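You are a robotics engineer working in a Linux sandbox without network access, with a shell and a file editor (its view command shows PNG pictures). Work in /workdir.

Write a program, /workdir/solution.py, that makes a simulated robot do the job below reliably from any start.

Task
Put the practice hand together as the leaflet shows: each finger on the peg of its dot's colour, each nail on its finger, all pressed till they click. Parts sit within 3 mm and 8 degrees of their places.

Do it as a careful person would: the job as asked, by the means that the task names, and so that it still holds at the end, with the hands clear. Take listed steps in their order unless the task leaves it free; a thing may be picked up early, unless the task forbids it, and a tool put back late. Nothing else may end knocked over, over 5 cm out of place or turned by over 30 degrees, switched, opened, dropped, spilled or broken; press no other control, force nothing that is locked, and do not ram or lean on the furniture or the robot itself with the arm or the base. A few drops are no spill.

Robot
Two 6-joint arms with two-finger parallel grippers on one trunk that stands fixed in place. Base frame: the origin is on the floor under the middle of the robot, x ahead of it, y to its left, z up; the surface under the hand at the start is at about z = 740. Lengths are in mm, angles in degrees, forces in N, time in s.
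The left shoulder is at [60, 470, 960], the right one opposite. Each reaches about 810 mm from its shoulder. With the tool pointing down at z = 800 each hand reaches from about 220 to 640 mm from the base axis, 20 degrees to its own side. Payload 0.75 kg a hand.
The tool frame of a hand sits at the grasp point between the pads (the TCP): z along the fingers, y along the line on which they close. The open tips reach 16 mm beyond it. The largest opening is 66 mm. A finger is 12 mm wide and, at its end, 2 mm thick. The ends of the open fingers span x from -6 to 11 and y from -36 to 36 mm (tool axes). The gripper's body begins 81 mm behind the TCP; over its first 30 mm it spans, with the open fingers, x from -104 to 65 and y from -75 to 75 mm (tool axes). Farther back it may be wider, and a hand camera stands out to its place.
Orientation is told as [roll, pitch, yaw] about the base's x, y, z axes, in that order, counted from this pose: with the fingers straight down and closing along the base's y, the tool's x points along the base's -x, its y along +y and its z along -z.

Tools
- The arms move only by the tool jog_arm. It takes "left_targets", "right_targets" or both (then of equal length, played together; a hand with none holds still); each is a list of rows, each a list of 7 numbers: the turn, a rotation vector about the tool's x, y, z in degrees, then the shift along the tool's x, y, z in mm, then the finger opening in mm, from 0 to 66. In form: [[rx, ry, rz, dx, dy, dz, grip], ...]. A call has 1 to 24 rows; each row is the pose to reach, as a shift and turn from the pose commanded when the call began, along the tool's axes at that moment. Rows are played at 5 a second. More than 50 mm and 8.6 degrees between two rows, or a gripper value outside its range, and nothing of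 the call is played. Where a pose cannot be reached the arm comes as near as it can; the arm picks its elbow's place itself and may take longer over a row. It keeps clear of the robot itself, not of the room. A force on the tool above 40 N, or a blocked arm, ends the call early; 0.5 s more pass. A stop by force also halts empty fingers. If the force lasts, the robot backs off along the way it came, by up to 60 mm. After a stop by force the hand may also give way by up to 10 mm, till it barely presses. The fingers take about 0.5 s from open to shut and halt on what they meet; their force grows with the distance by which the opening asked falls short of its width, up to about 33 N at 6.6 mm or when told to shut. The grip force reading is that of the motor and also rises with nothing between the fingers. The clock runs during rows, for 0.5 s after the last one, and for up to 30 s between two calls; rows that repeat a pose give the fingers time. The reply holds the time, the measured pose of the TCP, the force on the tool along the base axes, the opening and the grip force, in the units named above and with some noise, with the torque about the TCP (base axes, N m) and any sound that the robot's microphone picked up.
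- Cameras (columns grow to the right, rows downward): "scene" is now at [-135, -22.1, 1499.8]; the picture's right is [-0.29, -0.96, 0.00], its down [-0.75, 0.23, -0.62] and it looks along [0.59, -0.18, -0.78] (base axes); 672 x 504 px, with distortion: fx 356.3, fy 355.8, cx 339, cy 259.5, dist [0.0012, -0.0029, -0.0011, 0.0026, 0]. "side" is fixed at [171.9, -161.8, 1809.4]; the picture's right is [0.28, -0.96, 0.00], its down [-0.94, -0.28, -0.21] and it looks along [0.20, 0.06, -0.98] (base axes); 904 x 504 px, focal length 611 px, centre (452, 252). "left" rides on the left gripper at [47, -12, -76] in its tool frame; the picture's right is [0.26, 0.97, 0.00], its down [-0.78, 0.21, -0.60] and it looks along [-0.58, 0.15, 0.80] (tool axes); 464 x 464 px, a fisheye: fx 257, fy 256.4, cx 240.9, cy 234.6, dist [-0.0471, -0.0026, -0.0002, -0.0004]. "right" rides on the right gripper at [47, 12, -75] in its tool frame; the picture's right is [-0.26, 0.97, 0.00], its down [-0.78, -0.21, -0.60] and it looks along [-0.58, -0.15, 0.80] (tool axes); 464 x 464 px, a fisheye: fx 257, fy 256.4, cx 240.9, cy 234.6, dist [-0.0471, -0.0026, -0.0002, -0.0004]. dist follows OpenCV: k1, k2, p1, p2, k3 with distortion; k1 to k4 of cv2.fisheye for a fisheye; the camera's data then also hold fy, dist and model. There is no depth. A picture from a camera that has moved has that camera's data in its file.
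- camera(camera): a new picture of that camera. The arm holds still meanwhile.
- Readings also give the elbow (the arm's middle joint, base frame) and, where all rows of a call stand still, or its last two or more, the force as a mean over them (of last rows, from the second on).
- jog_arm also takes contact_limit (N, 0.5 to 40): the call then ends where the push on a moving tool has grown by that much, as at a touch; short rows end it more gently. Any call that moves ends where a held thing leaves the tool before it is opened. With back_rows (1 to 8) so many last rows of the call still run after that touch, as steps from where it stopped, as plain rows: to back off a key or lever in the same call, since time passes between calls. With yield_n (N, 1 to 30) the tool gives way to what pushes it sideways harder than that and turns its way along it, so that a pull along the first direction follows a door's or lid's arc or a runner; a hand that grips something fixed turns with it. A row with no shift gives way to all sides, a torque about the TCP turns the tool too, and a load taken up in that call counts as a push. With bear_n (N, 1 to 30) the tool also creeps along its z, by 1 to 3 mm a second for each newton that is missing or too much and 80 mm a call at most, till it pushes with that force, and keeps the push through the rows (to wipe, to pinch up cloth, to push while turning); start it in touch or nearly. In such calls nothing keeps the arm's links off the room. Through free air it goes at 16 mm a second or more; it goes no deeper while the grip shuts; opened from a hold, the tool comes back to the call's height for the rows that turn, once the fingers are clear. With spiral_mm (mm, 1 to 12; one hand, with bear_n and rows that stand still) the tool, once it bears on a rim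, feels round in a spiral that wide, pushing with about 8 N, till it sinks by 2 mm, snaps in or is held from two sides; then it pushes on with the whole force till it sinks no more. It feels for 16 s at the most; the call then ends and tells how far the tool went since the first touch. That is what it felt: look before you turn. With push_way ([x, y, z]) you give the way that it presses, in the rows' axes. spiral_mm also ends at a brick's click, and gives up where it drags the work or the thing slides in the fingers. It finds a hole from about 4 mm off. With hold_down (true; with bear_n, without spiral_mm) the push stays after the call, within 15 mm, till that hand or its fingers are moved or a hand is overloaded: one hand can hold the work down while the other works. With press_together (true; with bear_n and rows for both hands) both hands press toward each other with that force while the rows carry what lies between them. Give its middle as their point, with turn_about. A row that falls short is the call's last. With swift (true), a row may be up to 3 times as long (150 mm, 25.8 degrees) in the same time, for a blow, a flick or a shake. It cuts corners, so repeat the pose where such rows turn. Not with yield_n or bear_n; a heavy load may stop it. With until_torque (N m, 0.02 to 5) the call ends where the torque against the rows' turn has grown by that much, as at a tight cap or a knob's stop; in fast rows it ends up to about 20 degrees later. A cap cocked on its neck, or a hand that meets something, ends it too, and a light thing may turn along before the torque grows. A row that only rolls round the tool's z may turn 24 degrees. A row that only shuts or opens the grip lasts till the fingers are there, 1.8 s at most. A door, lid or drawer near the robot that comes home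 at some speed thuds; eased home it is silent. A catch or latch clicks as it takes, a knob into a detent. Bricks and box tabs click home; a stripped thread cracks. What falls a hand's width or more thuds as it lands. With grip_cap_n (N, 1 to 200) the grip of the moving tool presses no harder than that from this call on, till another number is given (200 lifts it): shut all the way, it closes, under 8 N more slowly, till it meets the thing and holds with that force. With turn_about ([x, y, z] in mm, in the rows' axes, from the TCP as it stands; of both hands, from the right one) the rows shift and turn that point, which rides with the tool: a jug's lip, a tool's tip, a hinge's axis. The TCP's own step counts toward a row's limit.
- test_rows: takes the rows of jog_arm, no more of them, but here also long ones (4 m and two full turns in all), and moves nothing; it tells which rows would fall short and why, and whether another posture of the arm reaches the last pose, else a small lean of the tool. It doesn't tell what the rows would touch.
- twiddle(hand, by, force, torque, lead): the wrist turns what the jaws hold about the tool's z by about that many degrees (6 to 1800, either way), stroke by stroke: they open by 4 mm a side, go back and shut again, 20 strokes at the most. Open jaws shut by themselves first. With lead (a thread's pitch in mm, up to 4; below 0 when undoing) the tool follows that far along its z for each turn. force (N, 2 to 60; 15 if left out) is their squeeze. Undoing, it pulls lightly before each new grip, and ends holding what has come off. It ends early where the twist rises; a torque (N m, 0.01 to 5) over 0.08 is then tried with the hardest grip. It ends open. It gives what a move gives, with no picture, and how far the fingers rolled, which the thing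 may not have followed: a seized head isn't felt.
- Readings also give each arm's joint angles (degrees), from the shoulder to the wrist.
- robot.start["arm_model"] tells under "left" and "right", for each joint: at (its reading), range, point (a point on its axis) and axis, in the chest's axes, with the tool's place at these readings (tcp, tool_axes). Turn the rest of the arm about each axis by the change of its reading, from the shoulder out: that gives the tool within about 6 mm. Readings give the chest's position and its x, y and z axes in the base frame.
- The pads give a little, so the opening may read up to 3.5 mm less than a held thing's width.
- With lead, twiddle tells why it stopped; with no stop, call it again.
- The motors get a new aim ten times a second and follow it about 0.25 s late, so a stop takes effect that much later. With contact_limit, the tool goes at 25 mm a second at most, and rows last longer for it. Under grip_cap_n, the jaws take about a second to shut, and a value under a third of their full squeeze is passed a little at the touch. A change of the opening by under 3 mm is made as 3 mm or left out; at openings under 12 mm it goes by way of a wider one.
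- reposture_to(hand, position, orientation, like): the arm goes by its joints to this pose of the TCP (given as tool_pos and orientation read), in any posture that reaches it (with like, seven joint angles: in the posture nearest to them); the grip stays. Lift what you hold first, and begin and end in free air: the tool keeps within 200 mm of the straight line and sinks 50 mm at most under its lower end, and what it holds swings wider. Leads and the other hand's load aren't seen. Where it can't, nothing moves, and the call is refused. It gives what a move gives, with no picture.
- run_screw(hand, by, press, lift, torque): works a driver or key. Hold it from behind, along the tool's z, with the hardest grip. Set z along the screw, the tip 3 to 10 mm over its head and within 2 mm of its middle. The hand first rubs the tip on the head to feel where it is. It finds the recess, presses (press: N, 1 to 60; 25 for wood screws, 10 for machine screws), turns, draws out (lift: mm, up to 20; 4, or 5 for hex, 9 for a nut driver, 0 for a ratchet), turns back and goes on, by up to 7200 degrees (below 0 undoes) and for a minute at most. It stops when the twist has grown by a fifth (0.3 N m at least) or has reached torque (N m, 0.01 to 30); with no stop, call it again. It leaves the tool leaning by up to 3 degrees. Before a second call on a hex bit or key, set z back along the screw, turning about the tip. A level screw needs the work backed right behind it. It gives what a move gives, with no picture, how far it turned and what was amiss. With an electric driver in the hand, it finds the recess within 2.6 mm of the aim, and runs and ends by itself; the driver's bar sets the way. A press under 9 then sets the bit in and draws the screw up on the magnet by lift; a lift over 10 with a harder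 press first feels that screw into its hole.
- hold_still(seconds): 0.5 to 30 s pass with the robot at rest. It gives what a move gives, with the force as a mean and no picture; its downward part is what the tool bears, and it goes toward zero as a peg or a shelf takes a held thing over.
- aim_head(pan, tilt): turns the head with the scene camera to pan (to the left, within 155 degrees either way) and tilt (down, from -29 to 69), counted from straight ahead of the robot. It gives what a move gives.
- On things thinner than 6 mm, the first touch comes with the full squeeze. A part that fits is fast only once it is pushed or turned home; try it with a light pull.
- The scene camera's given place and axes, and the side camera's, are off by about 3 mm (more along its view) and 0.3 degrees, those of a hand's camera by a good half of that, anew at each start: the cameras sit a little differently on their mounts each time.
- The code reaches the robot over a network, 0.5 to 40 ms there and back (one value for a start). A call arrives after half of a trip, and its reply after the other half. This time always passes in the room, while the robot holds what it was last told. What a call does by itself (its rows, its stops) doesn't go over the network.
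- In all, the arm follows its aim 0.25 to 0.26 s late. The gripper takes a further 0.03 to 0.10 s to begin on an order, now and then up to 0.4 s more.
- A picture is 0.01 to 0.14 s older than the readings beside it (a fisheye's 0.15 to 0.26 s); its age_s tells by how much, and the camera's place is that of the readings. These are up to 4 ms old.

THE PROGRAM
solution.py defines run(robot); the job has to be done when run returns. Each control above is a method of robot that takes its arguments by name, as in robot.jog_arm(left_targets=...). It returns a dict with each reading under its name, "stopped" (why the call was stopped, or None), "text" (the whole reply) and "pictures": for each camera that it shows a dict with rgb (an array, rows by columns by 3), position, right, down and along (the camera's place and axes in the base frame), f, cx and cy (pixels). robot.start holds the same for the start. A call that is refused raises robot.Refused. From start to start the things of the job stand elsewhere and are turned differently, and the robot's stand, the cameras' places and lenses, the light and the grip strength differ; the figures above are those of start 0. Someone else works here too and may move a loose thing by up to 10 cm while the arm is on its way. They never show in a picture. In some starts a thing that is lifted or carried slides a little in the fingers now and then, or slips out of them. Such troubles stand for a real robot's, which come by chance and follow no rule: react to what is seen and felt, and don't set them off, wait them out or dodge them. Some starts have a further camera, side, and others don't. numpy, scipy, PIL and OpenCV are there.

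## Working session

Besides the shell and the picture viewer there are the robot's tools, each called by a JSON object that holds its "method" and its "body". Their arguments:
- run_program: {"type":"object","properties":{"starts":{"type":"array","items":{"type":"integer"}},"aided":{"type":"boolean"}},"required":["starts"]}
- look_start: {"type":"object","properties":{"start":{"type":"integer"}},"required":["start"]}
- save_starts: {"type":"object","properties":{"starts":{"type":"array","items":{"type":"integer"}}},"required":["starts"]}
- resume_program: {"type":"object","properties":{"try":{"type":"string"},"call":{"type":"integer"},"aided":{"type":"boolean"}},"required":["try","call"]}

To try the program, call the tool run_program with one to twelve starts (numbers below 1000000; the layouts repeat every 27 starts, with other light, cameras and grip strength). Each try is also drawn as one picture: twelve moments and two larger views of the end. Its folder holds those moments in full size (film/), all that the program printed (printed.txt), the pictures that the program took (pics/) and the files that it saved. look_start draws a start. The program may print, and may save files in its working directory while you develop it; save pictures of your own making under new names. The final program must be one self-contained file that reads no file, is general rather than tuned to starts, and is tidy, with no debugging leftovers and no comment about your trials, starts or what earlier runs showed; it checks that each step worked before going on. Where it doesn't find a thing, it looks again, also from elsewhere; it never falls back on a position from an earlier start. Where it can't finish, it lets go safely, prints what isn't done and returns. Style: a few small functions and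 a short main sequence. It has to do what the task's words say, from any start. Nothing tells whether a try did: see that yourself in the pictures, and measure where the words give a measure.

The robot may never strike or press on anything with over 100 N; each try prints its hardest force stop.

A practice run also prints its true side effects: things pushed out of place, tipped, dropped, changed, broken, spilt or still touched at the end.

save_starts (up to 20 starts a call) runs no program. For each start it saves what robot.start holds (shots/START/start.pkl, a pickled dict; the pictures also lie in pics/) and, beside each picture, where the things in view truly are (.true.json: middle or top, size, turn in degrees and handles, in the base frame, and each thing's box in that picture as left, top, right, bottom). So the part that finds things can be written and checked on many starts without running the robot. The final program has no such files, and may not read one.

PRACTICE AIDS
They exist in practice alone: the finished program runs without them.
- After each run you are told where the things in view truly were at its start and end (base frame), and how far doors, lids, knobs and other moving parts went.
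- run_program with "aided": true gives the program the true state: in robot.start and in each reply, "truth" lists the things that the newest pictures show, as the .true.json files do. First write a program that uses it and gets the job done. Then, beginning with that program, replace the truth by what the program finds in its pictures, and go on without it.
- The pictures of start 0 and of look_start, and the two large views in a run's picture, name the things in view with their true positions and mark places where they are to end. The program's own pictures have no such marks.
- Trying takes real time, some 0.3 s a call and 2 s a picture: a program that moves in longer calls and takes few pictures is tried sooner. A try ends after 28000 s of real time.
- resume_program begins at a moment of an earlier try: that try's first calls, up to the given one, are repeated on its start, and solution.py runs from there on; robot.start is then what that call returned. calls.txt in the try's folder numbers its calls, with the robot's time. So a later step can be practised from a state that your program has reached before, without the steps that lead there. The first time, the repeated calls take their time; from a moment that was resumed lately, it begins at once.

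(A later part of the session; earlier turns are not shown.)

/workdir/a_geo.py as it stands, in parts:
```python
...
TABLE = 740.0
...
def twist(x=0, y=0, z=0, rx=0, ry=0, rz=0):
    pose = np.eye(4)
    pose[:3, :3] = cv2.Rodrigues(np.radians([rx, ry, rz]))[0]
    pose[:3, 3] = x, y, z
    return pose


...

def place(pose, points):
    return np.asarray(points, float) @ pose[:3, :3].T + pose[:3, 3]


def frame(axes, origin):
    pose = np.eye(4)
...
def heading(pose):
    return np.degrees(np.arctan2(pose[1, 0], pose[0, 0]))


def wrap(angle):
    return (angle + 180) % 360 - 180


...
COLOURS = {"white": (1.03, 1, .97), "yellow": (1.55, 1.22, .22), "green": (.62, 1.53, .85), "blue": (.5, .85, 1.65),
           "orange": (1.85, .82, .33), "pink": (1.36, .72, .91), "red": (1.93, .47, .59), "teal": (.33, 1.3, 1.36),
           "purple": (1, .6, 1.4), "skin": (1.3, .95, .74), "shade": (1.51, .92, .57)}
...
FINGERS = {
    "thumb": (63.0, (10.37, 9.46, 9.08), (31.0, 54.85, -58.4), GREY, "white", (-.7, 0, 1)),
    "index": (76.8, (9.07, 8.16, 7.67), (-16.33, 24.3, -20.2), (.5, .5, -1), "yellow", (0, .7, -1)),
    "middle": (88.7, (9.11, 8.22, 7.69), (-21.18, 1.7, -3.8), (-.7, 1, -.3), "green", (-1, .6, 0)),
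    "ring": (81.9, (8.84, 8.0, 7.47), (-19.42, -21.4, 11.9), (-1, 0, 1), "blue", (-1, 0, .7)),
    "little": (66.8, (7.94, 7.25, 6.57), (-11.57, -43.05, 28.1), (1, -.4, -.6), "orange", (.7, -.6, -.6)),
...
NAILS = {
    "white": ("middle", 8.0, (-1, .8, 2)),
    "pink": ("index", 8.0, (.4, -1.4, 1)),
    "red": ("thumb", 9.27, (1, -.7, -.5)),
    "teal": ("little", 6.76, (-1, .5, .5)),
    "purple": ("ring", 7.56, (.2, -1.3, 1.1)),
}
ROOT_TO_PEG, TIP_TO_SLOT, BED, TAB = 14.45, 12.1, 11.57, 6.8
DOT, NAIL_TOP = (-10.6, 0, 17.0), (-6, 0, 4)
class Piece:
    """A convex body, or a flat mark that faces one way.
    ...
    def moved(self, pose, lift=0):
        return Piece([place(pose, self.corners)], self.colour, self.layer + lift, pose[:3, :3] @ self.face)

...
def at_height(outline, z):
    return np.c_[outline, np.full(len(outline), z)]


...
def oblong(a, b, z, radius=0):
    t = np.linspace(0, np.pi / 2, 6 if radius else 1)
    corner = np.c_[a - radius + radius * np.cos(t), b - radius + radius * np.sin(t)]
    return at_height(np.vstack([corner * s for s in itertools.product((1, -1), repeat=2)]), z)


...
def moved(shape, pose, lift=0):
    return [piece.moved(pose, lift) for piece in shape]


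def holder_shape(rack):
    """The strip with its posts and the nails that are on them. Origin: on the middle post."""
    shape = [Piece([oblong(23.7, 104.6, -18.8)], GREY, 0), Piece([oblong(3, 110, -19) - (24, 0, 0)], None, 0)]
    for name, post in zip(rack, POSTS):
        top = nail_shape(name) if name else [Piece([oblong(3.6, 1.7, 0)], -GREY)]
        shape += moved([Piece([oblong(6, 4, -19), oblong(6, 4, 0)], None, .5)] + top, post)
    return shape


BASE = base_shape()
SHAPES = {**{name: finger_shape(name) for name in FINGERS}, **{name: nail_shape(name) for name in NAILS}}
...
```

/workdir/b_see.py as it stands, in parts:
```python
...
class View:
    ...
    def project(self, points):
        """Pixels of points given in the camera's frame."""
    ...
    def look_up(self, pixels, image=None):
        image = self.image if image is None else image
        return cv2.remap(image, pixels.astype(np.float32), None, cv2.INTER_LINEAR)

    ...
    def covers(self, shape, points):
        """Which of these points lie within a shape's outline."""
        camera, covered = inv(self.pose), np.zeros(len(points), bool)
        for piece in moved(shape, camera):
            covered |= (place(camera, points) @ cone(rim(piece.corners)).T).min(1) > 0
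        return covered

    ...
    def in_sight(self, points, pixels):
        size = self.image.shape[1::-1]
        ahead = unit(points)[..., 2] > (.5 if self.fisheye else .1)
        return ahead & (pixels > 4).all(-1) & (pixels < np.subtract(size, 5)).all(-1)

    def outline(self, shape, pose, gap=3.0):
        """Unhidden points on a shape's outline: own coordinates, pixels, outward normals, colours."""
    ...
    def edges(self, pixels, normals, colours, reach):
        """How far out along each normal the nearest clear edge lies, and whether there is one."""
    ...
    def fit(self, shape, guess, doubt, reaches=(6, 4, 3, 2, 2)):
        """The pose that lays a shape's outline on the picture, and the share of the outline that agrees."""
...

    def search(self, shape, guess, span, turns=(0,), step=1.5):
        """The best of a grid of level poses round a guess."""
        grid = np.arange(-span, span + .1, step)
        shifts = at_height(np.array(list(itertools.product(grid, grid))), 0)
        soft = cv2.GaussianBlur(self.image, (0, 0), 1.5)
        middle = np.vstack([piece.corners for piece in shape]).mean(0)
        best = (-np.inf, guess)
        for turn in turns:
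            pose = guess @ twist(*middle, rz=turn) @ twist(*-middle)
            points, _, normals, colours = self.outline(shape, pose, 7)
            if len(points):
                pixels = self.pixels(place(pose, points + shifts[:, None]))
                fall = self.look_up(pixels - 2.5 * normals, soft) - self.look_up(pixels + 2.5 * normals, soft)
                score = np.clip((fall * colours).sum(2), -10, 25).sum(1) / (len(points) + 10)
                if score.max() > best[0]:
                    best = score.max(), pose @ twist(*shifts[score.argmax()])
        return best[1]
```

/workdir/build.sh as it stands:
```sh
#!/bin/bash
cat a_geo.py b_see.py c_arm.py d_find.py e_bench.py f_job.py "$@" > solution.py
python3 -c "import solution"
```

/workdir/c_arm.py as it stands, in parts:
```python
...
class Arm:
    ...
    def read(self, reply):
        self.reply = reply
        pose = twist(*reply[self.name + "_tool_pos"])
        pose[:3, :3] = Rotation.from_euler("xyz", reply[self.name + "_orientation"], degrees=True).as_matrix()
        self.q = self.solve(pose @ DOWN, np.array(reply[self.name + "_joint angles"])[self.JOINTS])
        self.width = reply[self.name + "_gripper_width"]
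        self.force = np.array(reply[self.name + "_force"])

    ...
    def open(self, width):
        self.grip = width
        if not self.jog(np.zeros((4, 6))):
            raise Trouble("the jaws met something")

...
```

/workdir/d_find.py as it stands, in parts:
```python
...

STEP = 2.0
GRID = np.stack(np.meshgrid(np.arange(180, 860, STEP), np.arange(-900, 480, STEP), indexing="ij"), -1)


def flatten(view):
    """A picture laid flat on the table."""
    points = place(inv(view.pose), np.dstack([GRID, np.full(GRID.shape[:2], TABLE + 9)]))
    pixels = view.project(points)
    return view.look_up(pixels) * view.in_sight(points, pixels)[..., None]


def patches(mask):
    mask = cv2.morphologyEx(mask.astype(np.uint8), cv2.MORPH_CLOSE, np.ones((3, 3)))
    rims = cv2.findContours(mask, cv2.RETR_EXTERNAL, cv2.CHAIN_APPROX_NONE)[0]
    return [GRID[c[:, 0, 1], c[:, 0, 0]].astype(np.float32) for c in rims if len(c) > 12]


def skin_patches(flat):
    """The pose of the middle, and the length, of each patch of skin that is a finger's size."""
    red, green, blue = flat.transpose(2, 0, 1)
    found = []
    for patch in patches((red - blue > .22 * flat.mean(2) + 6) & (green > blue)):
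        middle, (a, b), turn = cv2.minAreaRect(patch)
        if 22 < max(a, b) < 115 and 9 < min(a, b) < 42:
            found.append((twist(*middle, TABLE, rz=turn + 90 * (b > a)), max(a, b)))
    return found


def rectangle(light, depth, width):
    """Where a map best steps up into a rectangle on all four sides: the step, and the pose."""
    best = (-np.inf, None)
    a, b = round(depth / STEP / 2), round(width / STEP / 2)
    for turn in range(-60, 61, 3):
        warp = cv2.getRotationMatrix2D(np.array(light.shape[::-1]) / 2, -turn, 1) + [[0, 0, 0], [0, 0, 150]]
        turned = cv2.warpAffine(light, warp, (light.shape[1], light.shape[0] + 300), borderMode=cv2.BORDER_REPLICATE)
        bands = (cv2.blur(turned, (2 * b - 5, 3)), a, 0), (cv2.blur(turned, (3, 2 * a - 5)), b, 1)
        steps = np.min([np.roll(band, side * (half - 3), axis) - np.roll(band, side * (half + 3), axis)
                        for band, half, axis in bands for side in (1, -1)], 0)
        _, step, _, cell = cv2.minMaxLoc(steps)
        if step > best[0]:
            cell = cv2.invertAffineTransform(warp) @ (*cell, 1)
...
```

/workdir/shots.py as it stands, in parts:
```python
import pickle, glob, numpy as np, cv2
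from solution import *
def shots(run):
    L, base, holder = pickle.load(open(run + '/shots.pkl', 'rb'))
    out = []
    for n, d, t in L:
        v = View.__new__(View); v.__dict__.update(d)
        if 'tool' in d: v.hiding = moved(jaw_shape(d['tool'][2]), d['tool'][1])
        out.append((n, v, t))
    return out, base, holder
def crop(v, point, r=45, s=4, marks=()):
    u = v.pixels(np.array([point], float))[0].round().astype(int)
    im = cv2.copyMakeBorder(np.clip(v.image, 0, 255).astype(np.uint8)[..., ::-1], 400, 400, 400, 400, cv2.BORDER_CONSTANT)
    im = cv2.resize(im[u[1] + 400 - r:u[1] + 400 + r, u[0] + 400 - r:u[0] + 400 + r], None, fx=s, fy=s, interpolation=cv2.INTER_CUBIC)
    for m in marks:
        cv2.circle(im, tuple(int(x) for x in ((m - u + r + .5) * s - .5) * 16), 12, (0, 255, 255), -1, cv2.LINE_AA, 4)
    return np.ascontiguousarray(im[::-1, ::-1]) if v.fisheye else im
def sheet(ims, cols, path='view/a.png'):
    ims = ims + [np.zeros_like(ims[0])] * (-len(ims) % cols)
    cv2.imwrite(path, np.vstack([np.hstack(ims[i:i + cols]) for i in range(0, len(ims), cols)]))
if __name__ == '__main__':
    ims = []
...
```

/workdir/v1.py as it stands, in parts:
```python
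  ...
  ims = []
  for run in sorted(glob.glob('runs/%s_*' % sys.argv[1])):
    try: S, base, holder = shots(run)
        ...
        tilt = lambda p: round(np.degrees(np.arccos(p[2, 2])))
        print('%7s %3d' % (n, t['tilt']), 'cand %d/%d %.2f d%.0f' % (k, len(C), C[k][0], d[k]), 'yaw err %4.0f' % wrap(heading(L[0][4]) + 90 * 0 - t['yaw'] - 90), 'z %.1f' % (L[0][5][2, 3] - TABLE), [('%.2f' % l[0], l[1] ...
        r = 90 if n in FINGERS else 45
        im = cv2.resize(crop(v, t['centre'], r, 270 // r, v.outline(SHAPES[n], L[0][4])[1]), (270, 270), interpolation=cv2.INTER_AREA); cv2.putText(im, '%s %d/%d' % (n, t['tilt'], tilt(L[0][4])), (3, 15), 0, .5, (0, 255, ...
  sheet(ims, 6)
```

```bash
cd /workdir; python3 - <<'E'
import re
s=open('a_geo.py').read()
s=s.replace('''def place(pose, points):
    return np.asarray(points, float) @ pose[:3, :3].T + pose[:3, 3]
''','''def place(pose, points):
    """Points carried by a pose, or by each of a stack of poses."""
    origin = pose[:3, 3] if pose.ndim == 2 else pose[:, None, :3, 3]
    return np.asarray(points, float) @ pose[..., :3, :3].swapaxes(-1, -2) + origin
''')
s=s.replace('''def wrap(angle):''','''def tilt(pose):
    return np.degrees(np.arccos(np.clip(pose[2, 2], -1, 1)))


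def bank(pose):
    return np.degrees(np.arctan2(pose[2, 1], pose[2, 2]))


def wrap(angle):''')
s=s.replace("ROOT_TO_PEG, TIP_TO_SLOT, BED, TAB = 14.45, 12.1, 11.57, 6.8","ROOT_TO_PEG, TIP_TO_SLOT, BED, TAB = 14.45, 12.1, 11.57, 6.3")
s=s.replace('''def holder_shape(rack):''','''def corners_of(shape):
    return np.vstack([piece.corners for piece in shape])


def loose_shape(name):
    """A part off its seat; a nail then shows its tab."""
    if name in FINGERS:
        return SHAPES[name]
    return SHAPES[name] + [Piece([oblong(3.5, 1.6, 0), oblong(3.5, 1.6, -TAB)], NAILS[name][2])]


def lying(name, roll=0, pitch=0):
    """A part's pose over the middle of the spot that it lies on."""
    pose, corners = twist(ry=pitch) @ twist(rx=roll), corners_of(SHAPES[name])
    middle = place(pose, (corners.min(0) + corners.max(0)) / 2)
    return twist(*-middle[:2], -place(pose, corners_of(loose_shape(name)))[:, 2].min()) @ pose


def rests(name):
    """The ways that a part can come to lie; it can be fitted from the first."""
    if name in FINGERS:
        return [lying(name, roll) for roll in (0, 45, -45, 90, -90, 180)]
    lean = np.degrees(np.arctan2(TAB, NAILS[name][1] - 1.6))
    return [lying(name, *way) for way in ((0, -22), (lean, -6), (-lean, -6), (180, 0))]


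def holder_shape(rack):''')
open('a_geo.py','w').write(s)

s=open('b_see.py').read()
s=s.replace('''        middle = np.vstack([piece.corners for piece in shape]).mean(0)
''','''        middle = corners_of(shape).mean(0)
''')
s=s.replace('''    def search(self, shape''','''    def agreement(self, shape, pose):
        """For each point of a shape's outline, how closely it lies on an edge."""
        _, pixels, normals, colours = self.outline(shape, pose, 1.5)
        if len(pixels) < 24:
            return np.zeros(1)
        offsets, clear = self.edges(pixels, normals, colours, 2)
        return np.exp(-(offsets / .45) ** 2) * clear

    def search(self, shape''')
open('b_see.py','w').write(s)

s=open('d_find.py').read()
a=s.index('STEP = 2.0'); b=s.index('def patches')
s=s[:a]+'''STEP = 2.0
GRID = np.stack(np.meshgrid(np.arange(120, 860, STEP), np.arange(-900, 480, STEP), indexing="ij"), -1)


def cells(points):
    index = np.rint((points[..., :2] - GRID[0, 0]) / STEP).astype(int).clip(0, np.subtract(GRID.shape[:2], 1))
    return index[..., 0], index[..., 1]


def relief(shape):
    """The height of a shape's top, all over the table."""
    heights = np.full(GRID.shape[:2], TABLE, np.float32)
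    for z, k in sorted((z, k) for k, piece in enumerate(shape) for z in np.unique(piece.corners[:, 2].round())):
        upper = shape[k].corners[shape[k].corners[:, 2] > z - 2.5]
        cv2.fillConvexPoly(heights, cv2.convexHull(np.column_stack(cells(upper)[::-1]).astype(np.int32)), max(z, TABLE))
    return heights


def grown(heights, margin):
    return cv2.dilate(heights, cv2.getStructuringElement(cv2.MORPH_ELLIPSE, (2 * round(margin / STEP) + 1,) * 2))


def clearance(heights, points):
    """How far some points stay above a relief; there is no room at the platform that the robot stands on."""
    at_platform = (points[..., 0] < 190) & (np.abs(points[..., 2] - 807) < 45)
    return np.where(at_platform, -99, points[..., 2] - heights[cells(points)]).min(-1)


def flatten(view, heights=TABLE + 9):
    """A picture laid flat on the table."""
    points = place(inv(view.pose), np.dstack([GRID, np.broadcast_to(heights, GRID.shape[:2])]))
    pixels = view.project(points)
    return view.look_up(pixels) * view.in_sight(points, pixels)[..., None]


def coloured_like(name, flat):
    """Where a flat picture has a part's colour."""
    (red, green, blue), light = flat.transpose(2, 0, 1), flat.mean(2)
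    if name not in NAILS:
        return (red - blue > .22 * light + 6) & (green > blue)
    distances = {other: norm(flat / (light[..., None] + 1) - colour, axis=2) for other, colour in COLOURS.items()}
    nearest = distances[name] <= np.min(list(distances.values()), 0)
    if name == "white":
        return nearest & (light > 1.15 * cv2.medianBlur(light.clip(0, 255).astype(np.uint8), 25).clip(90))
    return nearest & (light > 20)


def oblongs(mask, length, width):
    """The places where a mask holds an oblong of this size, the clearest first."""
    square = at_height(np.array(list(itertools.product(np.arange(-30, 31) * STEP, repeat=2))), 0)
    scores = []
    for turn in range(0, 180, 6):
        out = (np.abs(place(twist(rz=-turn), square)[:, :2]) - (length / 2, width / 2)).max(1).reshape(61, 61)
        inner, ring = out < 0, (out > 2) & (out < 8)
        scores.append(cv2.filter2D(mask.astype(np.float32), -1, inner / inner.sum() - ring / ring.sum()))
    best, turns = np.max(scores, 0), 6 * np.argmax(scores, 0)
    peaks = (best == grown(best, 12)) & (best > .25)
    return [twist(*GRID[peaks][k], TABLE, rz=turns[peaks][k]) for k in np.argsort(-best[peaks])]


'''+s[b:]
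open('d_find.py','w').write(s)
E
cat a_geo.py b_see.py c_arm.py d_find.py > proto.py
sed -i 's/^from solution import \*/from proto import */' shots.py
cat > v3.py <<'E'
from shots import *
import time, sys
np.set_printoptions(precision=2, suppress=True, linewidth=200)
def spots_in(view, name, known):
    floor = relief(known)
    heights = floor + (9 if name in FINGERS else 4)
    mask = coloured_like(name, flatten(view, heights))
    if name in FINGERS:
        mask[mask] = ~view.covers(known[1:], np.dstack([GRID, heights])[mask])
    size = np.ptp(corners_of(SHAPES[name]), axis=0)
    floor = cv2.medianBlur(floor, 5)
    return [twist(z=floor[cells(s[:3, 3])] - TABLE) @ s for s in oblongs(mask, *size[:2])]
def fit_rest(view, name, rest, guess, reaches=(8, 6, 4, 2, 2)):
    shape = moved(loose_shape(name), rest)
    pose, share = view.fit(shape, guess, (6, 6, 4, 12, 5, 8) if name in FINGERS else (5, 5, 2, 2, 2, 12), reaches)
    return pose, share, view.agreement(shape, pose)
if __name__ == '__main__':
  ims = []
  for run in sorted(glob.glob('runs/%s_*' % sys.argv[1])):
    try: S, base, holder = shots(run)
    except FileNotFoundError: continue
    known = moved(BASE, base)
    for n, v, t in S[:-1]:
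        if not t: continue
        if n in FINGERS and 'hide' in sys.argv: v.hiding += known[1:]
        t0 = time.time(); C = spots_in(v, n, known); t1 = time.time()
        C = [c for c in C if norm(c[:2,3] - v.pose[:2,3]) < 300]
        d = [norm(c[:2, 3] - t['centre'][:2]) for c in C]
        if not C or min(d) > 15: print(n, t['tilt'], 'MISSED', np.round(d)); continue
        k = int(np.argmin(d))
        def hyps(c): 
            L = []
            for i, rest in enumerate(rests(n)):
                for turn in (0, 180):
                    p, sh, a = fit_rest(v, n, rest, c @ twist(rz=turn)); L.append((a.mean() * min(1, len(a) / 60), sh, len(a), i, turn, p @ rest, (a - .3).sum()))
            return sorted(L, key=lambda l: -l[6 if n in FINGERS else 0])
        L = hyps(C[k])
        false = [(hyps(c)[0], x) for c, x in zip(C[:8], d) if x > 20]
        print('%7s %3d' % (n, t['tilt']), 'cand %d/%d' % (k, len(C)), 'yaw %4.0f' % wrap(heading(L[0][5]) - t['yaw'] - 90), [('%.2f %.2f %.0f' % (l[0], l[1], l[6]), round(tilt(l[5]))) for l in L[:3]], 'false', ['%.2f %.2f %.0f d%.0f' % (f[0], f[1], f[6], x) for f, x in sorted(false, key=lambda f: -f[0][0])[:2]], '%.1f' % (t1 - t0))
        r = 90 if n in FINGERS else 45
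        im = cv2.resize(crop(v, t['centre'], r, 270 // r, v.outline(loose_shape(n), L[0][5])[1]), (270, 270), interpolation=cv2.INTER_AREA); cv2.putText(im, '%s %d/%d' % (n, t['tilt'], tilt(L[0][5])), (3, 15), 0, .5, (0, 255, 255)); ims.append(im)
  sheet(ims, 6)
E
python3 v3.py 035
```

```text
  white  22 cand 0/11 yaw   -4 [('0.79 1.00 31', 22), ('0.65 1.00 23', 180), ('0.44 0.64 9', 45)] false ['0.21 0.38 -3 d70', '0.19 0.44 1 d272'] 0.6
  white  22 cand 0/9 yaw   -4 [('0.91 1.00 45', 22), ('0.75 1.00 33', 44), ('0.70 1.00 29', 179)] false ['0.22 0.53 1 d45', '0.22 0.50 1 d241'] 0.5
   pink  22 cand 0/1 yaw  -18 [('0.72 1.00 27', 22), ('0.66 1.00 23', 45), ('0.53 0.92 17', 180)] false [] 0.5
   pink  22 cand 0/1 yaw  -18 [('0.76 1.00 35', 22), ('0.61 0.92 23', 179), ('0.47 0.89 12', 44)] false [] 0.5
    red 180 cand 0/1 yaw -122 [('0.88 1.00 35', 180), ('0.50 0.84 16', 21), ('0.48 0.69 11', 40)] false [] 0.5
    red 180 cand 0/1 yaw -123 [('0.91 1.00 47', 180), ('0.73 1.00 33', 40), ('0.62 0.78 21', 22)] false [] 0.5
   teal  48 cand 1/3 yaw -144 [('0.47 0.74 14', 51), ('0.43 0.77 12', 51), ('0.19 0.40 -4', 51)] false [] 0.5
   teal  48 cand 0/1 yaw   42 [('0.62 0.79 21', 50), ('0.53 0.79 15', 51), ('0.17 0.39 -8', 180)] false [] 0.5
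 purple 180 cand 0/1 yaw  168 [('0.55 1.00 21', 180), ('0.36 0.59 8', 180), ('0.32 0.68 4', 22)] false [] 0.5
 purple 180 cand 0/1 yaw  169 [('0.86 1.00 39', 180), ('0.61 0.78 22', 22), ('0.36 0.68 5', 22)] false [] 0.5
  white  44 cand 1/12 yaw   -4 [('0.71 1.00 28', 45), ('0.66 1.00 23', 180), ('0.42 0.62 8', 22)] false ['0.28 0.69 7 d151', '0.27 0.69 7 d150'] 0.5
  white  44 cand 1/14 yaw   -5 [('0.70 1.00 27', 44), ('0.41 0.72 8', 180), ('0.41 0.58 8', 45)] false ['0.21 0.39 -4 d113', '0.19 0.40 3 d176'] 0.5
   pink 180 cand 0/1 yaw -161 [('0.76 1.00 29', 180), ('0.51 1.00 14', 45), ('0.46 0.86 14', 21)] false [] 0.5
   pink 180 cand 0/1 yaw -160 [('0.83 1.00 39', 179), ('0.61 0.80 19', 22), ('0.59 0.94 21', 44)] false [] 0.5
    red 180 cand 0/1 yaw -123 [('0.87 1.00 35', 180), ('0.54 0.72 15', 40), ('0.50 0.84 16', 21)] false [] 0.5
    red 180 cand 0/1 yaw -123 [('0.88 1.00 45', 180), ('0.73 0.97 33', 39), ('0.59 0.79 20', 22)] false [] 0.5
   teal 180 cand 0/1 yaw  151 [('0.87 1.00 35', 180), ('0.54 0.87 18', 22), ('0.40 0.70 6', 22)] false [] 0.5
   teal 180 cand 1/2 yaw  152 [('0.89 1.00 40', 180), ('0.55 0.86 16', 22), ('0.42 0.71 9', 180)] false [] 0.5
 purple 180 cand 0/1 yaw  163 [('0.52 0.82 18', 47), ('0.48 1.00 18', 180), ('0.47 0.75 14', 22)] false [] 0.5
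 purple 180 cand 0/1 yaw  168 [('0.66 1.00 26', 180), ('0.55 0.92 19', 22), ('0.41 0.50 7', 47)] false [] 0.5
  white  44 cand 5/16 yaw   -5 [('0.50 0.95 16', 45), ('0.39 0.76 11', 45), ('0.21 0.43 -0', 45)] false ['0.34 0.65 8 d121', '0.22 0.50 1 d122'] 0.5
  white  44 cand 7/17 yaw   -4 [('0.66 0.97 24', 44), ('0.38 0.58 5', 44), ('0.28 0.38 -2', 180)] false ['0.22 0.30 -5 d107', '0.19 0.50 4 d173'] 0.5
   pink  44 cand 0/1 yaw  -29 [('0.74 1.00 28', 45), ('0.45 0.78 11', 45), ('0.44 0.82 10', 22)] false [] 0.5
   pink  44 cand 0/1 yaw  -28 [('0.81 1.00 38', 45), ('0.58 0.92 21', 180), ('0.56 0.97 20', 22)] false [] 0.5
    red 180 cand 0/1 yaw -122 [('0.90 1.00 37', 180), ('0.56 0.63 16', 40), ('0.51 0.88 16', 21)] false [] 0.5
    red 180 cand 0/1 yaw -121 [('0.93 1.00 49', 180), ('0.75 0.89 35', 21), ('0.74 1.00 34', 41)] false [] 0.5
   teal  22 cand 0/1 yaw   29 [('0.35 0.89 10', 22), ('0.32 0.62 5', 51), ('0.31 0.75 7', 180)] false [] 0.5
   teal  22 cand 0/2 yaw   26 [('0.82 1.00 34', 22), ('0.64 0.80 24', 180), ('0.46 0.67 10', 22)] false [] 0.5
```

```bash
cd /workdir; python3 v3.py 036 | cut -c1-190; echo; python3 v3.py 036 hide | cut -c1-190
```

```text
  index   0 cand 0/2 yaw  -20 [('0.70 0.96 60', 1), ('0.60 0.84 42', 24), ('0.57 0.78 42', 53)] false ['0.55 0.80 25 d86'] 0.5
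  index   0 cand 0/5 yaw  -19 [('0.67 0.95 76', 2), ('0.63 0.94 69', 2), ('0.52 0.79 48', 102)] false ['0.56 0.88 35 d87', '0.55 0.87 34 d86'] 0.5
 middle   5 cand 0/4 yaw   -3 [('0.75 0.95 75', 3), ('0.64 0.84 60', 107), ('0.60 0.80 48', 21)] false ['0.49 0.78 20 d149', '0.08 0.15 -14 d150'] 0.5
 middle   5 cand 0/5 yaw   -3 [('0.71 0.92 103', 3), ('0.67 0.89 91', 5), ('0.58 0.78 72', 105)] false ['0.58 0.88 30 d150', '0.52 0.69 21 d216'] 0.4
   ring  38 cand 0/29 yaw   21 [('0.45 0.75 24', 42), ('0.36 0.56 7', 91), ('0.34 0.75 6', 29)] false ['0.64 0.83 40 d50', '0.64 0.78 27 d155'] 0.5
   ring  38 cand 0/6 yaw   20 [('0.63 0.88 79', 38), ('0.38 0.66 20', 43), ('0.35 0.53 12', 163)] false ['0.71 0.91 56 d52', '0.58 0.73 35 d156'] 0.4
 little  42 cand 5/7 yaw   41 [('0.53 0.73 28', 45), ('0.49 0.70 23', 77), ('0.40 0.51 15', 13)] false ['0.56 0.71 49 d129', '0.49 0.72 35 d141'] 0.4
 little  42 cand 2/5 yaw   42 [('0.47 0.77 27', 47), ('0.44 0.74 21', 76), ('0.43 0.57 20', 61)] false ['0.55 0.72 32 d132', '0.49 0.69 47 d119'] 0.4
  thumb  90 cand 0/1 yaw  -89 [('0.52 0.81 32', 90), ('0.42 0.58 19', 44), ('0.38 0.59 12', 97)] false [] 0.4
  thumb  90 cand 0/1 yaw  -89 [('0.49 0.70 34', 91), ('0.35 0.48 10', 85), ('0.35 0.47 8', 52)] false [] 0.4
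  index   0 cand 0/25 yaw  -19 [('0.77 1.00 76', 1), ('0.69 0.96 62', 6), ('0.62 0.78 51', 178)] false ['0.35 0.64 5 d27', '0.32 0.40 2 d56'] 0.4
  index   0 cand 0/5 yaw  -20 [('0.75 0.99 97', 0), ('0.71 0.98 90', 2), ('0.54 0.77 53', 177)] false ['0.77 0.97 32 d200', '0.74 0.87 33 d216'] 0.4
 middle   0 cand 0/8 yaw   -4 [('0.77 1.00 81', 2), ('0.68 0.85 66', 175), ('0.68 0.98 66', 6)] false ['0.64 1.00 44 d58', '0.51 0.87 29 d189'] 0.4
 middle   0 cand 0/8 yaw   -4 [('0.74 0.95 92', 2), ('0.70 0.96 85', 2), ('0.68 0.86 82', 106)] false ['0.66 0.97 51 d59', '0.66 0.97 51 d58'] 0.4
   ring  37 cand 0/3 yaw   15 [('0.66 0.87 64', 37), ('0.50 0.66 35', 147), ('0.44 0.71 24', 66)] false ['0.19 0.31 -10 d81', '0.14 0.28 -12 d107'] 0.4
   ring  37 cand 0/5 yaw   15 [('0.67 0.91 89', 37), ('0.51 0.70 49', 6), ('0.48 0.68 43', 171)] false ['0.45 0.80 12 d108', '0.31 0.46 2 d111'] 0.4
 little   0 cand 0/12 yaw   28 [('0.76 0.98 61', 1), ('0.67 0.97 49', 6), ('0.63 0.91 43', 9)] false ['0.61 0.78 38 d184', '0.55 0.67 49 d107'] 0.4
 little   0 cand 0/5 yaw   28 [('0.71 0.90 74', 2), ('0.67 0.91 69', 2), ('0.54 0.82 35', 101)] false ['0.61 0.77 79 d98', '0.56 0.84 48 d83'] 0.4
  thumb  28 cand 0/10 yaw  -61 [('0.61 0.93 45', 27), ('0.62 0.90 44', 23), ('0.38 0.49 12', 168)] false ['0.63 0.87 23 d105', '0.49 0.58 14 d189'] 0.4
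  thumb  28 cand 0/21 yaw  -60 [('0.56 0.88 53', 30), ('0.54 0.87 50', 27), ('0.41 0.59 25', 39)] false ['0.46 0.62 18 d114', '0.45 0.70 17 d105'] 0.4
  index  90 cand 0/9 yaw  -91 [('0.61 0.88 46', 93), ('0.54 0.77 38', 28), ('0.48 0.74 31', 4)] false ['0.77 1.00 30 d155', '0.55 0.89 23 d68'] 0.4
  index  90 cand 0/11 yaw  -89 [('0.51 0.76 47', 32), ('0.46 0.79 36', 92), ('0.44 0.68 33', 10)] false ['0.60 0.84 34 d167', '0.54 0.81 28 d169'] 0.4
 middle   0 cand 0/39 yaw   -5 [('0.69 0.94 68', 4), ('0.57 0.77 47', 172), ('0.63 0.87 47', 88)] false ['0.54 0.74 45 d107', '0.44 0.70 10 d215'] 0.4
 middle   0 cand 1/21 yaw   -5 [('0.70 0.97 94', 1), ('0.68 0.99 92', 1), ('0.51 0.83 51', 174)] false ['0.48 0.68 41 d107', '0.33 0.50 7 d49'] 0.4
   ring   0 cand 1/16 yaw   12 [('0.76 1.00 79', 1), ('0.63 0.83 57', 177), ('0.54 0.72 38', 82)] false ['0.62 0.87 38 d67', '0.54 0.78 21 d136'] 0.4
   ring   0 cand 1/11 yaw   11 [('0.72 0.95 102', 1), ('0.70 0.95 96', 2), ('0.56 0.80 64', 105)] false ['0.57 0.81 41 d64', '0.41 0.57 8 d104'] 0.4
 little   0 cand 0/12 yaw   28 [('0.76 0.99 68', 1), ('0.57 0.76 40', 176), ('0.57 0.93 40', 8)] false ['0.63 0.97 26 d128', '0.49 0.68 18 d81'] 0.4
 little   0 cand 0/14 yaw   28 [('0.74 1.00 85', 1), ('0.70 1.00 77', 1), ('0.59 0.99 57', 6)] false ['0.60 0.95 24 d128', '0.50 0.79 33 d66'] 0.4
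  thumb   0 cand 0/3 yaw  -56 [('0.56 0.91 36', 2), ('0.53 0.82 34', 93), ('0.48 0.84 23', 15)] false ['0.29 0.41 -1 d157', '0.10 0.16 -25 d159'] 0.4
  thumb   0 cand 0/3 yaw  -59 [('0.61 0.90 60', 1), ('0.60 0.95 59', 2), ('0.47 0.69 33', 43)] false ['0.33 0.42 4 d241', '0.13 0.22 -24 d154'] 0.4
  index   0 cand 1/7 yaw  -20 [('0.53 0.85 33', 4), ('0.44 0.64 18', 29), ('0.42 0.72 18', 104)] false ['0.64 0.79 36 d80', '0.54 0.80 20 d124'] 0.4
  index   0 cand 2/4 yaw  -19 [('0.51 0.81 45', 1), ('0.43 0.80 28', 4), ('0.41 0.64 24', 113)] false ['0.52 0.76 28 d81', '0.45 0.74 21 d67'] 0.4
   ring   0 cand 0/6 yaw   12 [('0.71 1.00 74', 1), ('0.63 0.98 61', 7), ('0.63 0.82 60', 178)] false ['0.30 0.67 0 d149', '0.30 0.64 0 d150'] 0.4
   ring   0 cand 1/10 yaw   12 [('0.68 0.99 85', 1), ('0.65 0.98 77', 2), ('0.57 0.84 62', 107)] false ['0.59 0.82 19 d199', '0.52 0.85 19 d139'] 0.4
 little   0 cand 0/22 yaw   28 [('0.64 0.99 47', 1), ('0.56 0.87 37', 7), ('0.52 0.74 30', 176)] false ['0.59 0.80 38 d47', '0.41 0.61 10 d140'] 0.4
 little   0 cand 0/13 yaw   27 [('0.63 0.99 68', 2), ('0.62 0.99 64', 3), ('0.47 0.77 35', 177)] false ['0.56 0.77 16 d163', '0.50 0.91 18 d104'] 0.4

  index   0 cand 0/2 yaw  -20 [('0.70 0.96 60', 1), ('0.60 0.84 42', 24), ('0.57 0.78 42', 53)] false ['0.55 0.80 25 d86'] 0.4
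  index   0 cand 0/5 yaw  -19 [('0.67 0.95 76', 2), ('0.63 0.94 69', 2), ('0.52 0.79 48', 102)] false ['0.56 0.88 35 d87', '0.55 0.87 34 d86'] 0.4
 middle   5 cand 0/4 yaw   -3 [('0.81 0.99 77', 3), ('0.67 0.85 60', 107), ('0.62 0.81 47', 20)] false ['0.49 0.78 20 d149', '0.08 0.15 -14 d150'] 0.4
 middle   5 cand 0/5 yaw   -3 [('0.74 0.96 104', 3), ('0.70 0.93 94', 5), ('0.60 0.80 74', 105)] false ['0.58 0.88 30 d150', '0.52 0.69 21 d216'] 0.4
   ring  38 cand 0/29 yaw   21 [('0.50 0.81 23', 40), ('0.44 0.66 17', 27), ('0.41 0.64 9', 104)] false ['0.68 0.87 41 d50', '0.64 0.78 27 d155'] 0.4
   ring  38 cand 0/6 yaw   20 [('0.69 0.94 73', 38), ('0.39 0.61 18', 56), ('0.32 0.58 3', 28)] false ['0.71 0.91 56 d52', '0.58 0.73 35 d156'] 0.4
 little  42 cand 5/7 yaw   41 [('0.53 0.73 28', 45), ('0.49 0.70 23', 77), ('0.40 0.51 15', 13)] false ['0.56 0.71 49 d129', '0.48 0.65 23 d141'] 0.4
 little  42 cand 2/5 yaw   42 [('0.47 0.77 27', 47), ('0.44 0.74 21', 76), ('0.43 0.57 20', 61)] false ['0.55 0.72 32 d132', '0.49 0.69 47 d119'] 0.4
  thumb  90 cand 0/1 yaw  -90 [('0.59 0.88 38', 90), ('0.41 0.53 16', 47), ('0.40 0.57 13', 97)] false [] 0.4
  thumb  90 cand 0/1 yaw  -89 [('0.53 0.81 37', 90), ('0.43 0.50 18', 97), ('0.39 0.52 12', 54)] false [] 0.4
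  index   0 cand 0/25 yaw  -19 [('0.77 1.00 76', 1), ('0.69 0.96 62', 6), ('0.62 0.78 51', 178)] false ['0.35 0.64 5 d27', '0.29 0.44 -1 d56'] 0.4
  index   0 cand 0/5 yaw  -20 [('0.75 0.99 97', 0), ('0.71 0.98 90', 2), ('0.54 0.77 53', 177)] false ['0.77 0.97 32 d200', '0.74 0.87 33 d216'] 0.4
 middle   0 cand 0/8 yaw   -4 [('0.77 1.00 81', 2), ('0.68 0.85 66', 175), ('0.68 0.98 66', 6)] false ['0.64 1.00 44 d58', '0.51 0.87 29 d189'] 0.4
 middle   0 cand 0/8 yaw   -4 [('0.74 0.95 92', 2), ('0.70 0.96 85', 2), ('0.68 0.86 82', 106)] false ['0.66 0.97 51 d59', '0.66 0.97 51 d58'] 0.4
   ring  37 cand 0/3 yaw   15 [('0.75 0.98 57', 37), ('0.43 0.65 16', 162), ('0.42 0.74 15', 67)] false ['0.12 0.33 -2 d81', '0.00 0.14 -0 d107'] 0.5
   ring  37 cand 0/5 yaw   15 [('0.77 1.00 88', 37), ('0.70 0.99 74', 40), ('0.57 0.76 49', 6)] false ['0.45 0.80 12 d108', '0.36 0.66 5 d111'] 0.4
 little   0 cand 0/12 yaw   28 [('0.76 0.98 61', 1), ('0.67 0.97 49', 6), ('0.63 0.91 43', 9)] false ['0.61 0.78 38 d184', '0.55 0.67 49 d107'] 0.4
 little   0 cand 0/5 yaw   28 [('0.71 0.90 74', 2), ('0.67 0.91 69', 2), ('0.54 0.82 35', 101)] false ['0.61 0.77 79 d98', '0.58 0.87 44 d83'] 0.5
  thumb  28 cand 0/10 yaw  -61 [('0.60 0.93 37', 27), ('0.59 0.90 34', 23), ('0.38 0.64 10', 77)] false ['0.63 0.87 23 d105', '0.49 0.58 14 d189'] 0.5
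  thumb  28 cand 0/21 yaw  -60 [('0.54 0.89 43', 29), ('0.52 0.87 40', 27), ('0.37 0.67 13', 90)] false ['0.46 0.62 18 d114', '0.45 0.70 17 d105'] 0.5
  index  90 cand 0/9 yaw  -91 [('0.61 0.88 46', 93), ('0.54 0.77 38', 28), ('0.48 0.74 31', 4)] false ['0.77 1.00 30 d155', '0.53 0.80 23 d177'] 0.4
  index  90 cand 0/11 yaw  -89 [('0.51 0.76 47', 32), ('0.46 0.79 36', 92), ('0.44 0.68 33', 10)] false ['0.60 0.84 34 d167', '0.54 0.81 28 d169'] 0.4
 middle   0 cand 0/39 yaw   -5 [('0.69 0.94 68', 4), ('0.57 0.77 47', 172), ('0.63 0.87 47', 88)] false ['0.62 0.82 52 d107', '0.50 0.66 21 d60'] 0.4
 middle   0 cand 1/21 yaw   -5 [('0.70 0.97 94', 1), ('0.68 0.99 92', 1), ('0.51 0.83 51', 174)] false ['0.52 0.73 47 d107', '0.33 0.53 8 d62'] 0.4
   ring   0 cand 1/16 yaw   12 [('0.76 1.00 79', 1), ('0.63 0.83 57', 177), ('0.54 0.72 38', 82)] false ['0.62 0.87 38 d67', '0.54 0.78 21 d136'] 0.4
   ring   0 cand 1/11 yaw   11 [('0.72 0.95 102', 1), ('0.70 0.95 96', 2), ('0.56 0.80 64', 105)] false ['0.57 0.81 41 d64', '0.41 0.57 8 d104'] 0.4
 little   0 cand 0/12 yaw   28 [('0.76 0.99 68', 1), ('0.57 0.76 40', 176), ('0.57 0.93 40', 8)] false ['0.60 0.94 20 d128', '0.48 0.68 17 d81'] 0.4
 little   0 cand 0/14 yaw   28 [('0.74 1.00 85', 1), ('0.70 1.00 77', 1), ('0.59 0.99 57', 6)] false ['0.56 0.91 19 d128', '0.50 0.79 33 d66'] 0.4
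  thumb   0 cand 0/3 yaw  -56 [('0.56 0.91 36', 2), ('0.53 0.82 34', 93), ('0.48 0.84 23', 15)] false ['0.43 0.83 12 d157', '0.19 0.33 -5 d159'] 0.4
  thumb   0 cand 0/3 yaw  -59 [('0.61 0.90 60', 1), ('0.60 0.95 59', 2), ('0.47 0.69 33', 43)] false ['0.33 0.42 4 d241', '0.22 0.28 4 d154'] 0.4
  index   0 cand 1/7 yaw  -20 [('0.53 0.85 33', 4), ('0.44 0.64 18', 29), ('0.42 0.72 18', 104)] false ['0.64 0.79 36 d80', '0.45 0.84 12 d124'] 0.4
  index   0 cand 2/4 yaw  -19 [('0.51 0.81 45', 1), ('0.43 0.80 28', 4), ('0.41 0.64 24', 113)] false ['0.52 0.76 28 d81', '0.45 0.74 21 d67'] 0.4
   ring   0 cand 0/6 yaw   12 [('0.71 1.00 70', 1), ('0.63 0.98 58', 7), ('0.61 0.82 55', 178)] false ['0.33 0.68 3 d149', '0.29 0.61 -1 d150'] 0.4
   ring   0 cand 1/10 yaw   12 [('0.71 1.00 86', 0), ('0.67 0.99 79', 2), ('0.60 0.84 64', 108)] false ['0.59 0.82 19 d199', '0.56 0.88 19 d139'] 0.4
 little   0 cand 0/22 yaw   28 [('0.64 0.99 47', 1), ('0.56 0.87 37', 7), ('0.52 0.74 30', 176)] false ['0.59 0.80 38 d47', '0.41 0.61 10 d140'] 0.4
 little   0 cand 0/13 yaw   27 [('0.63 0.99 68', 2), ('0.62 0.99 64', 3), ('0.47 0.77 35', 177)] false ['0.56 0.77 16 d163', '0.50 0.91 18 d104'] 0.4
```

```bash
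cd /workdir; cat > v4.py <<'E'
from v3 import *
ims=[]
for run,idx in (('036_start1000',4),('036_start1002',2),('036_start1004',4),('036_start1006',6)):
    S,base,holder=shots('runs/'+run); S=[s for s in S[:-1] if s[2]]; n,v,t=S[idx]; known=moved(BASE,base)
    h=relief(known)+9; flat=flatten(v,h); m=coloured_like(n,flat)
    a=np.clip(flat,0,255).astype(np.uint8)[...,::-1].copy(); b=a//2; b[m]=(0,255,255)
    for c in spots_in(v,n,known):
        i,j=cells(c[:3,3]); cv2.circle(b,(int(j),int(i)),3,(0,0,255),-1)
    ims+=[a[::-1,::-1],b[::-1,::-1]]
sheet(ims,2)
E
python3 v4.py
```

```text
(no output)
```

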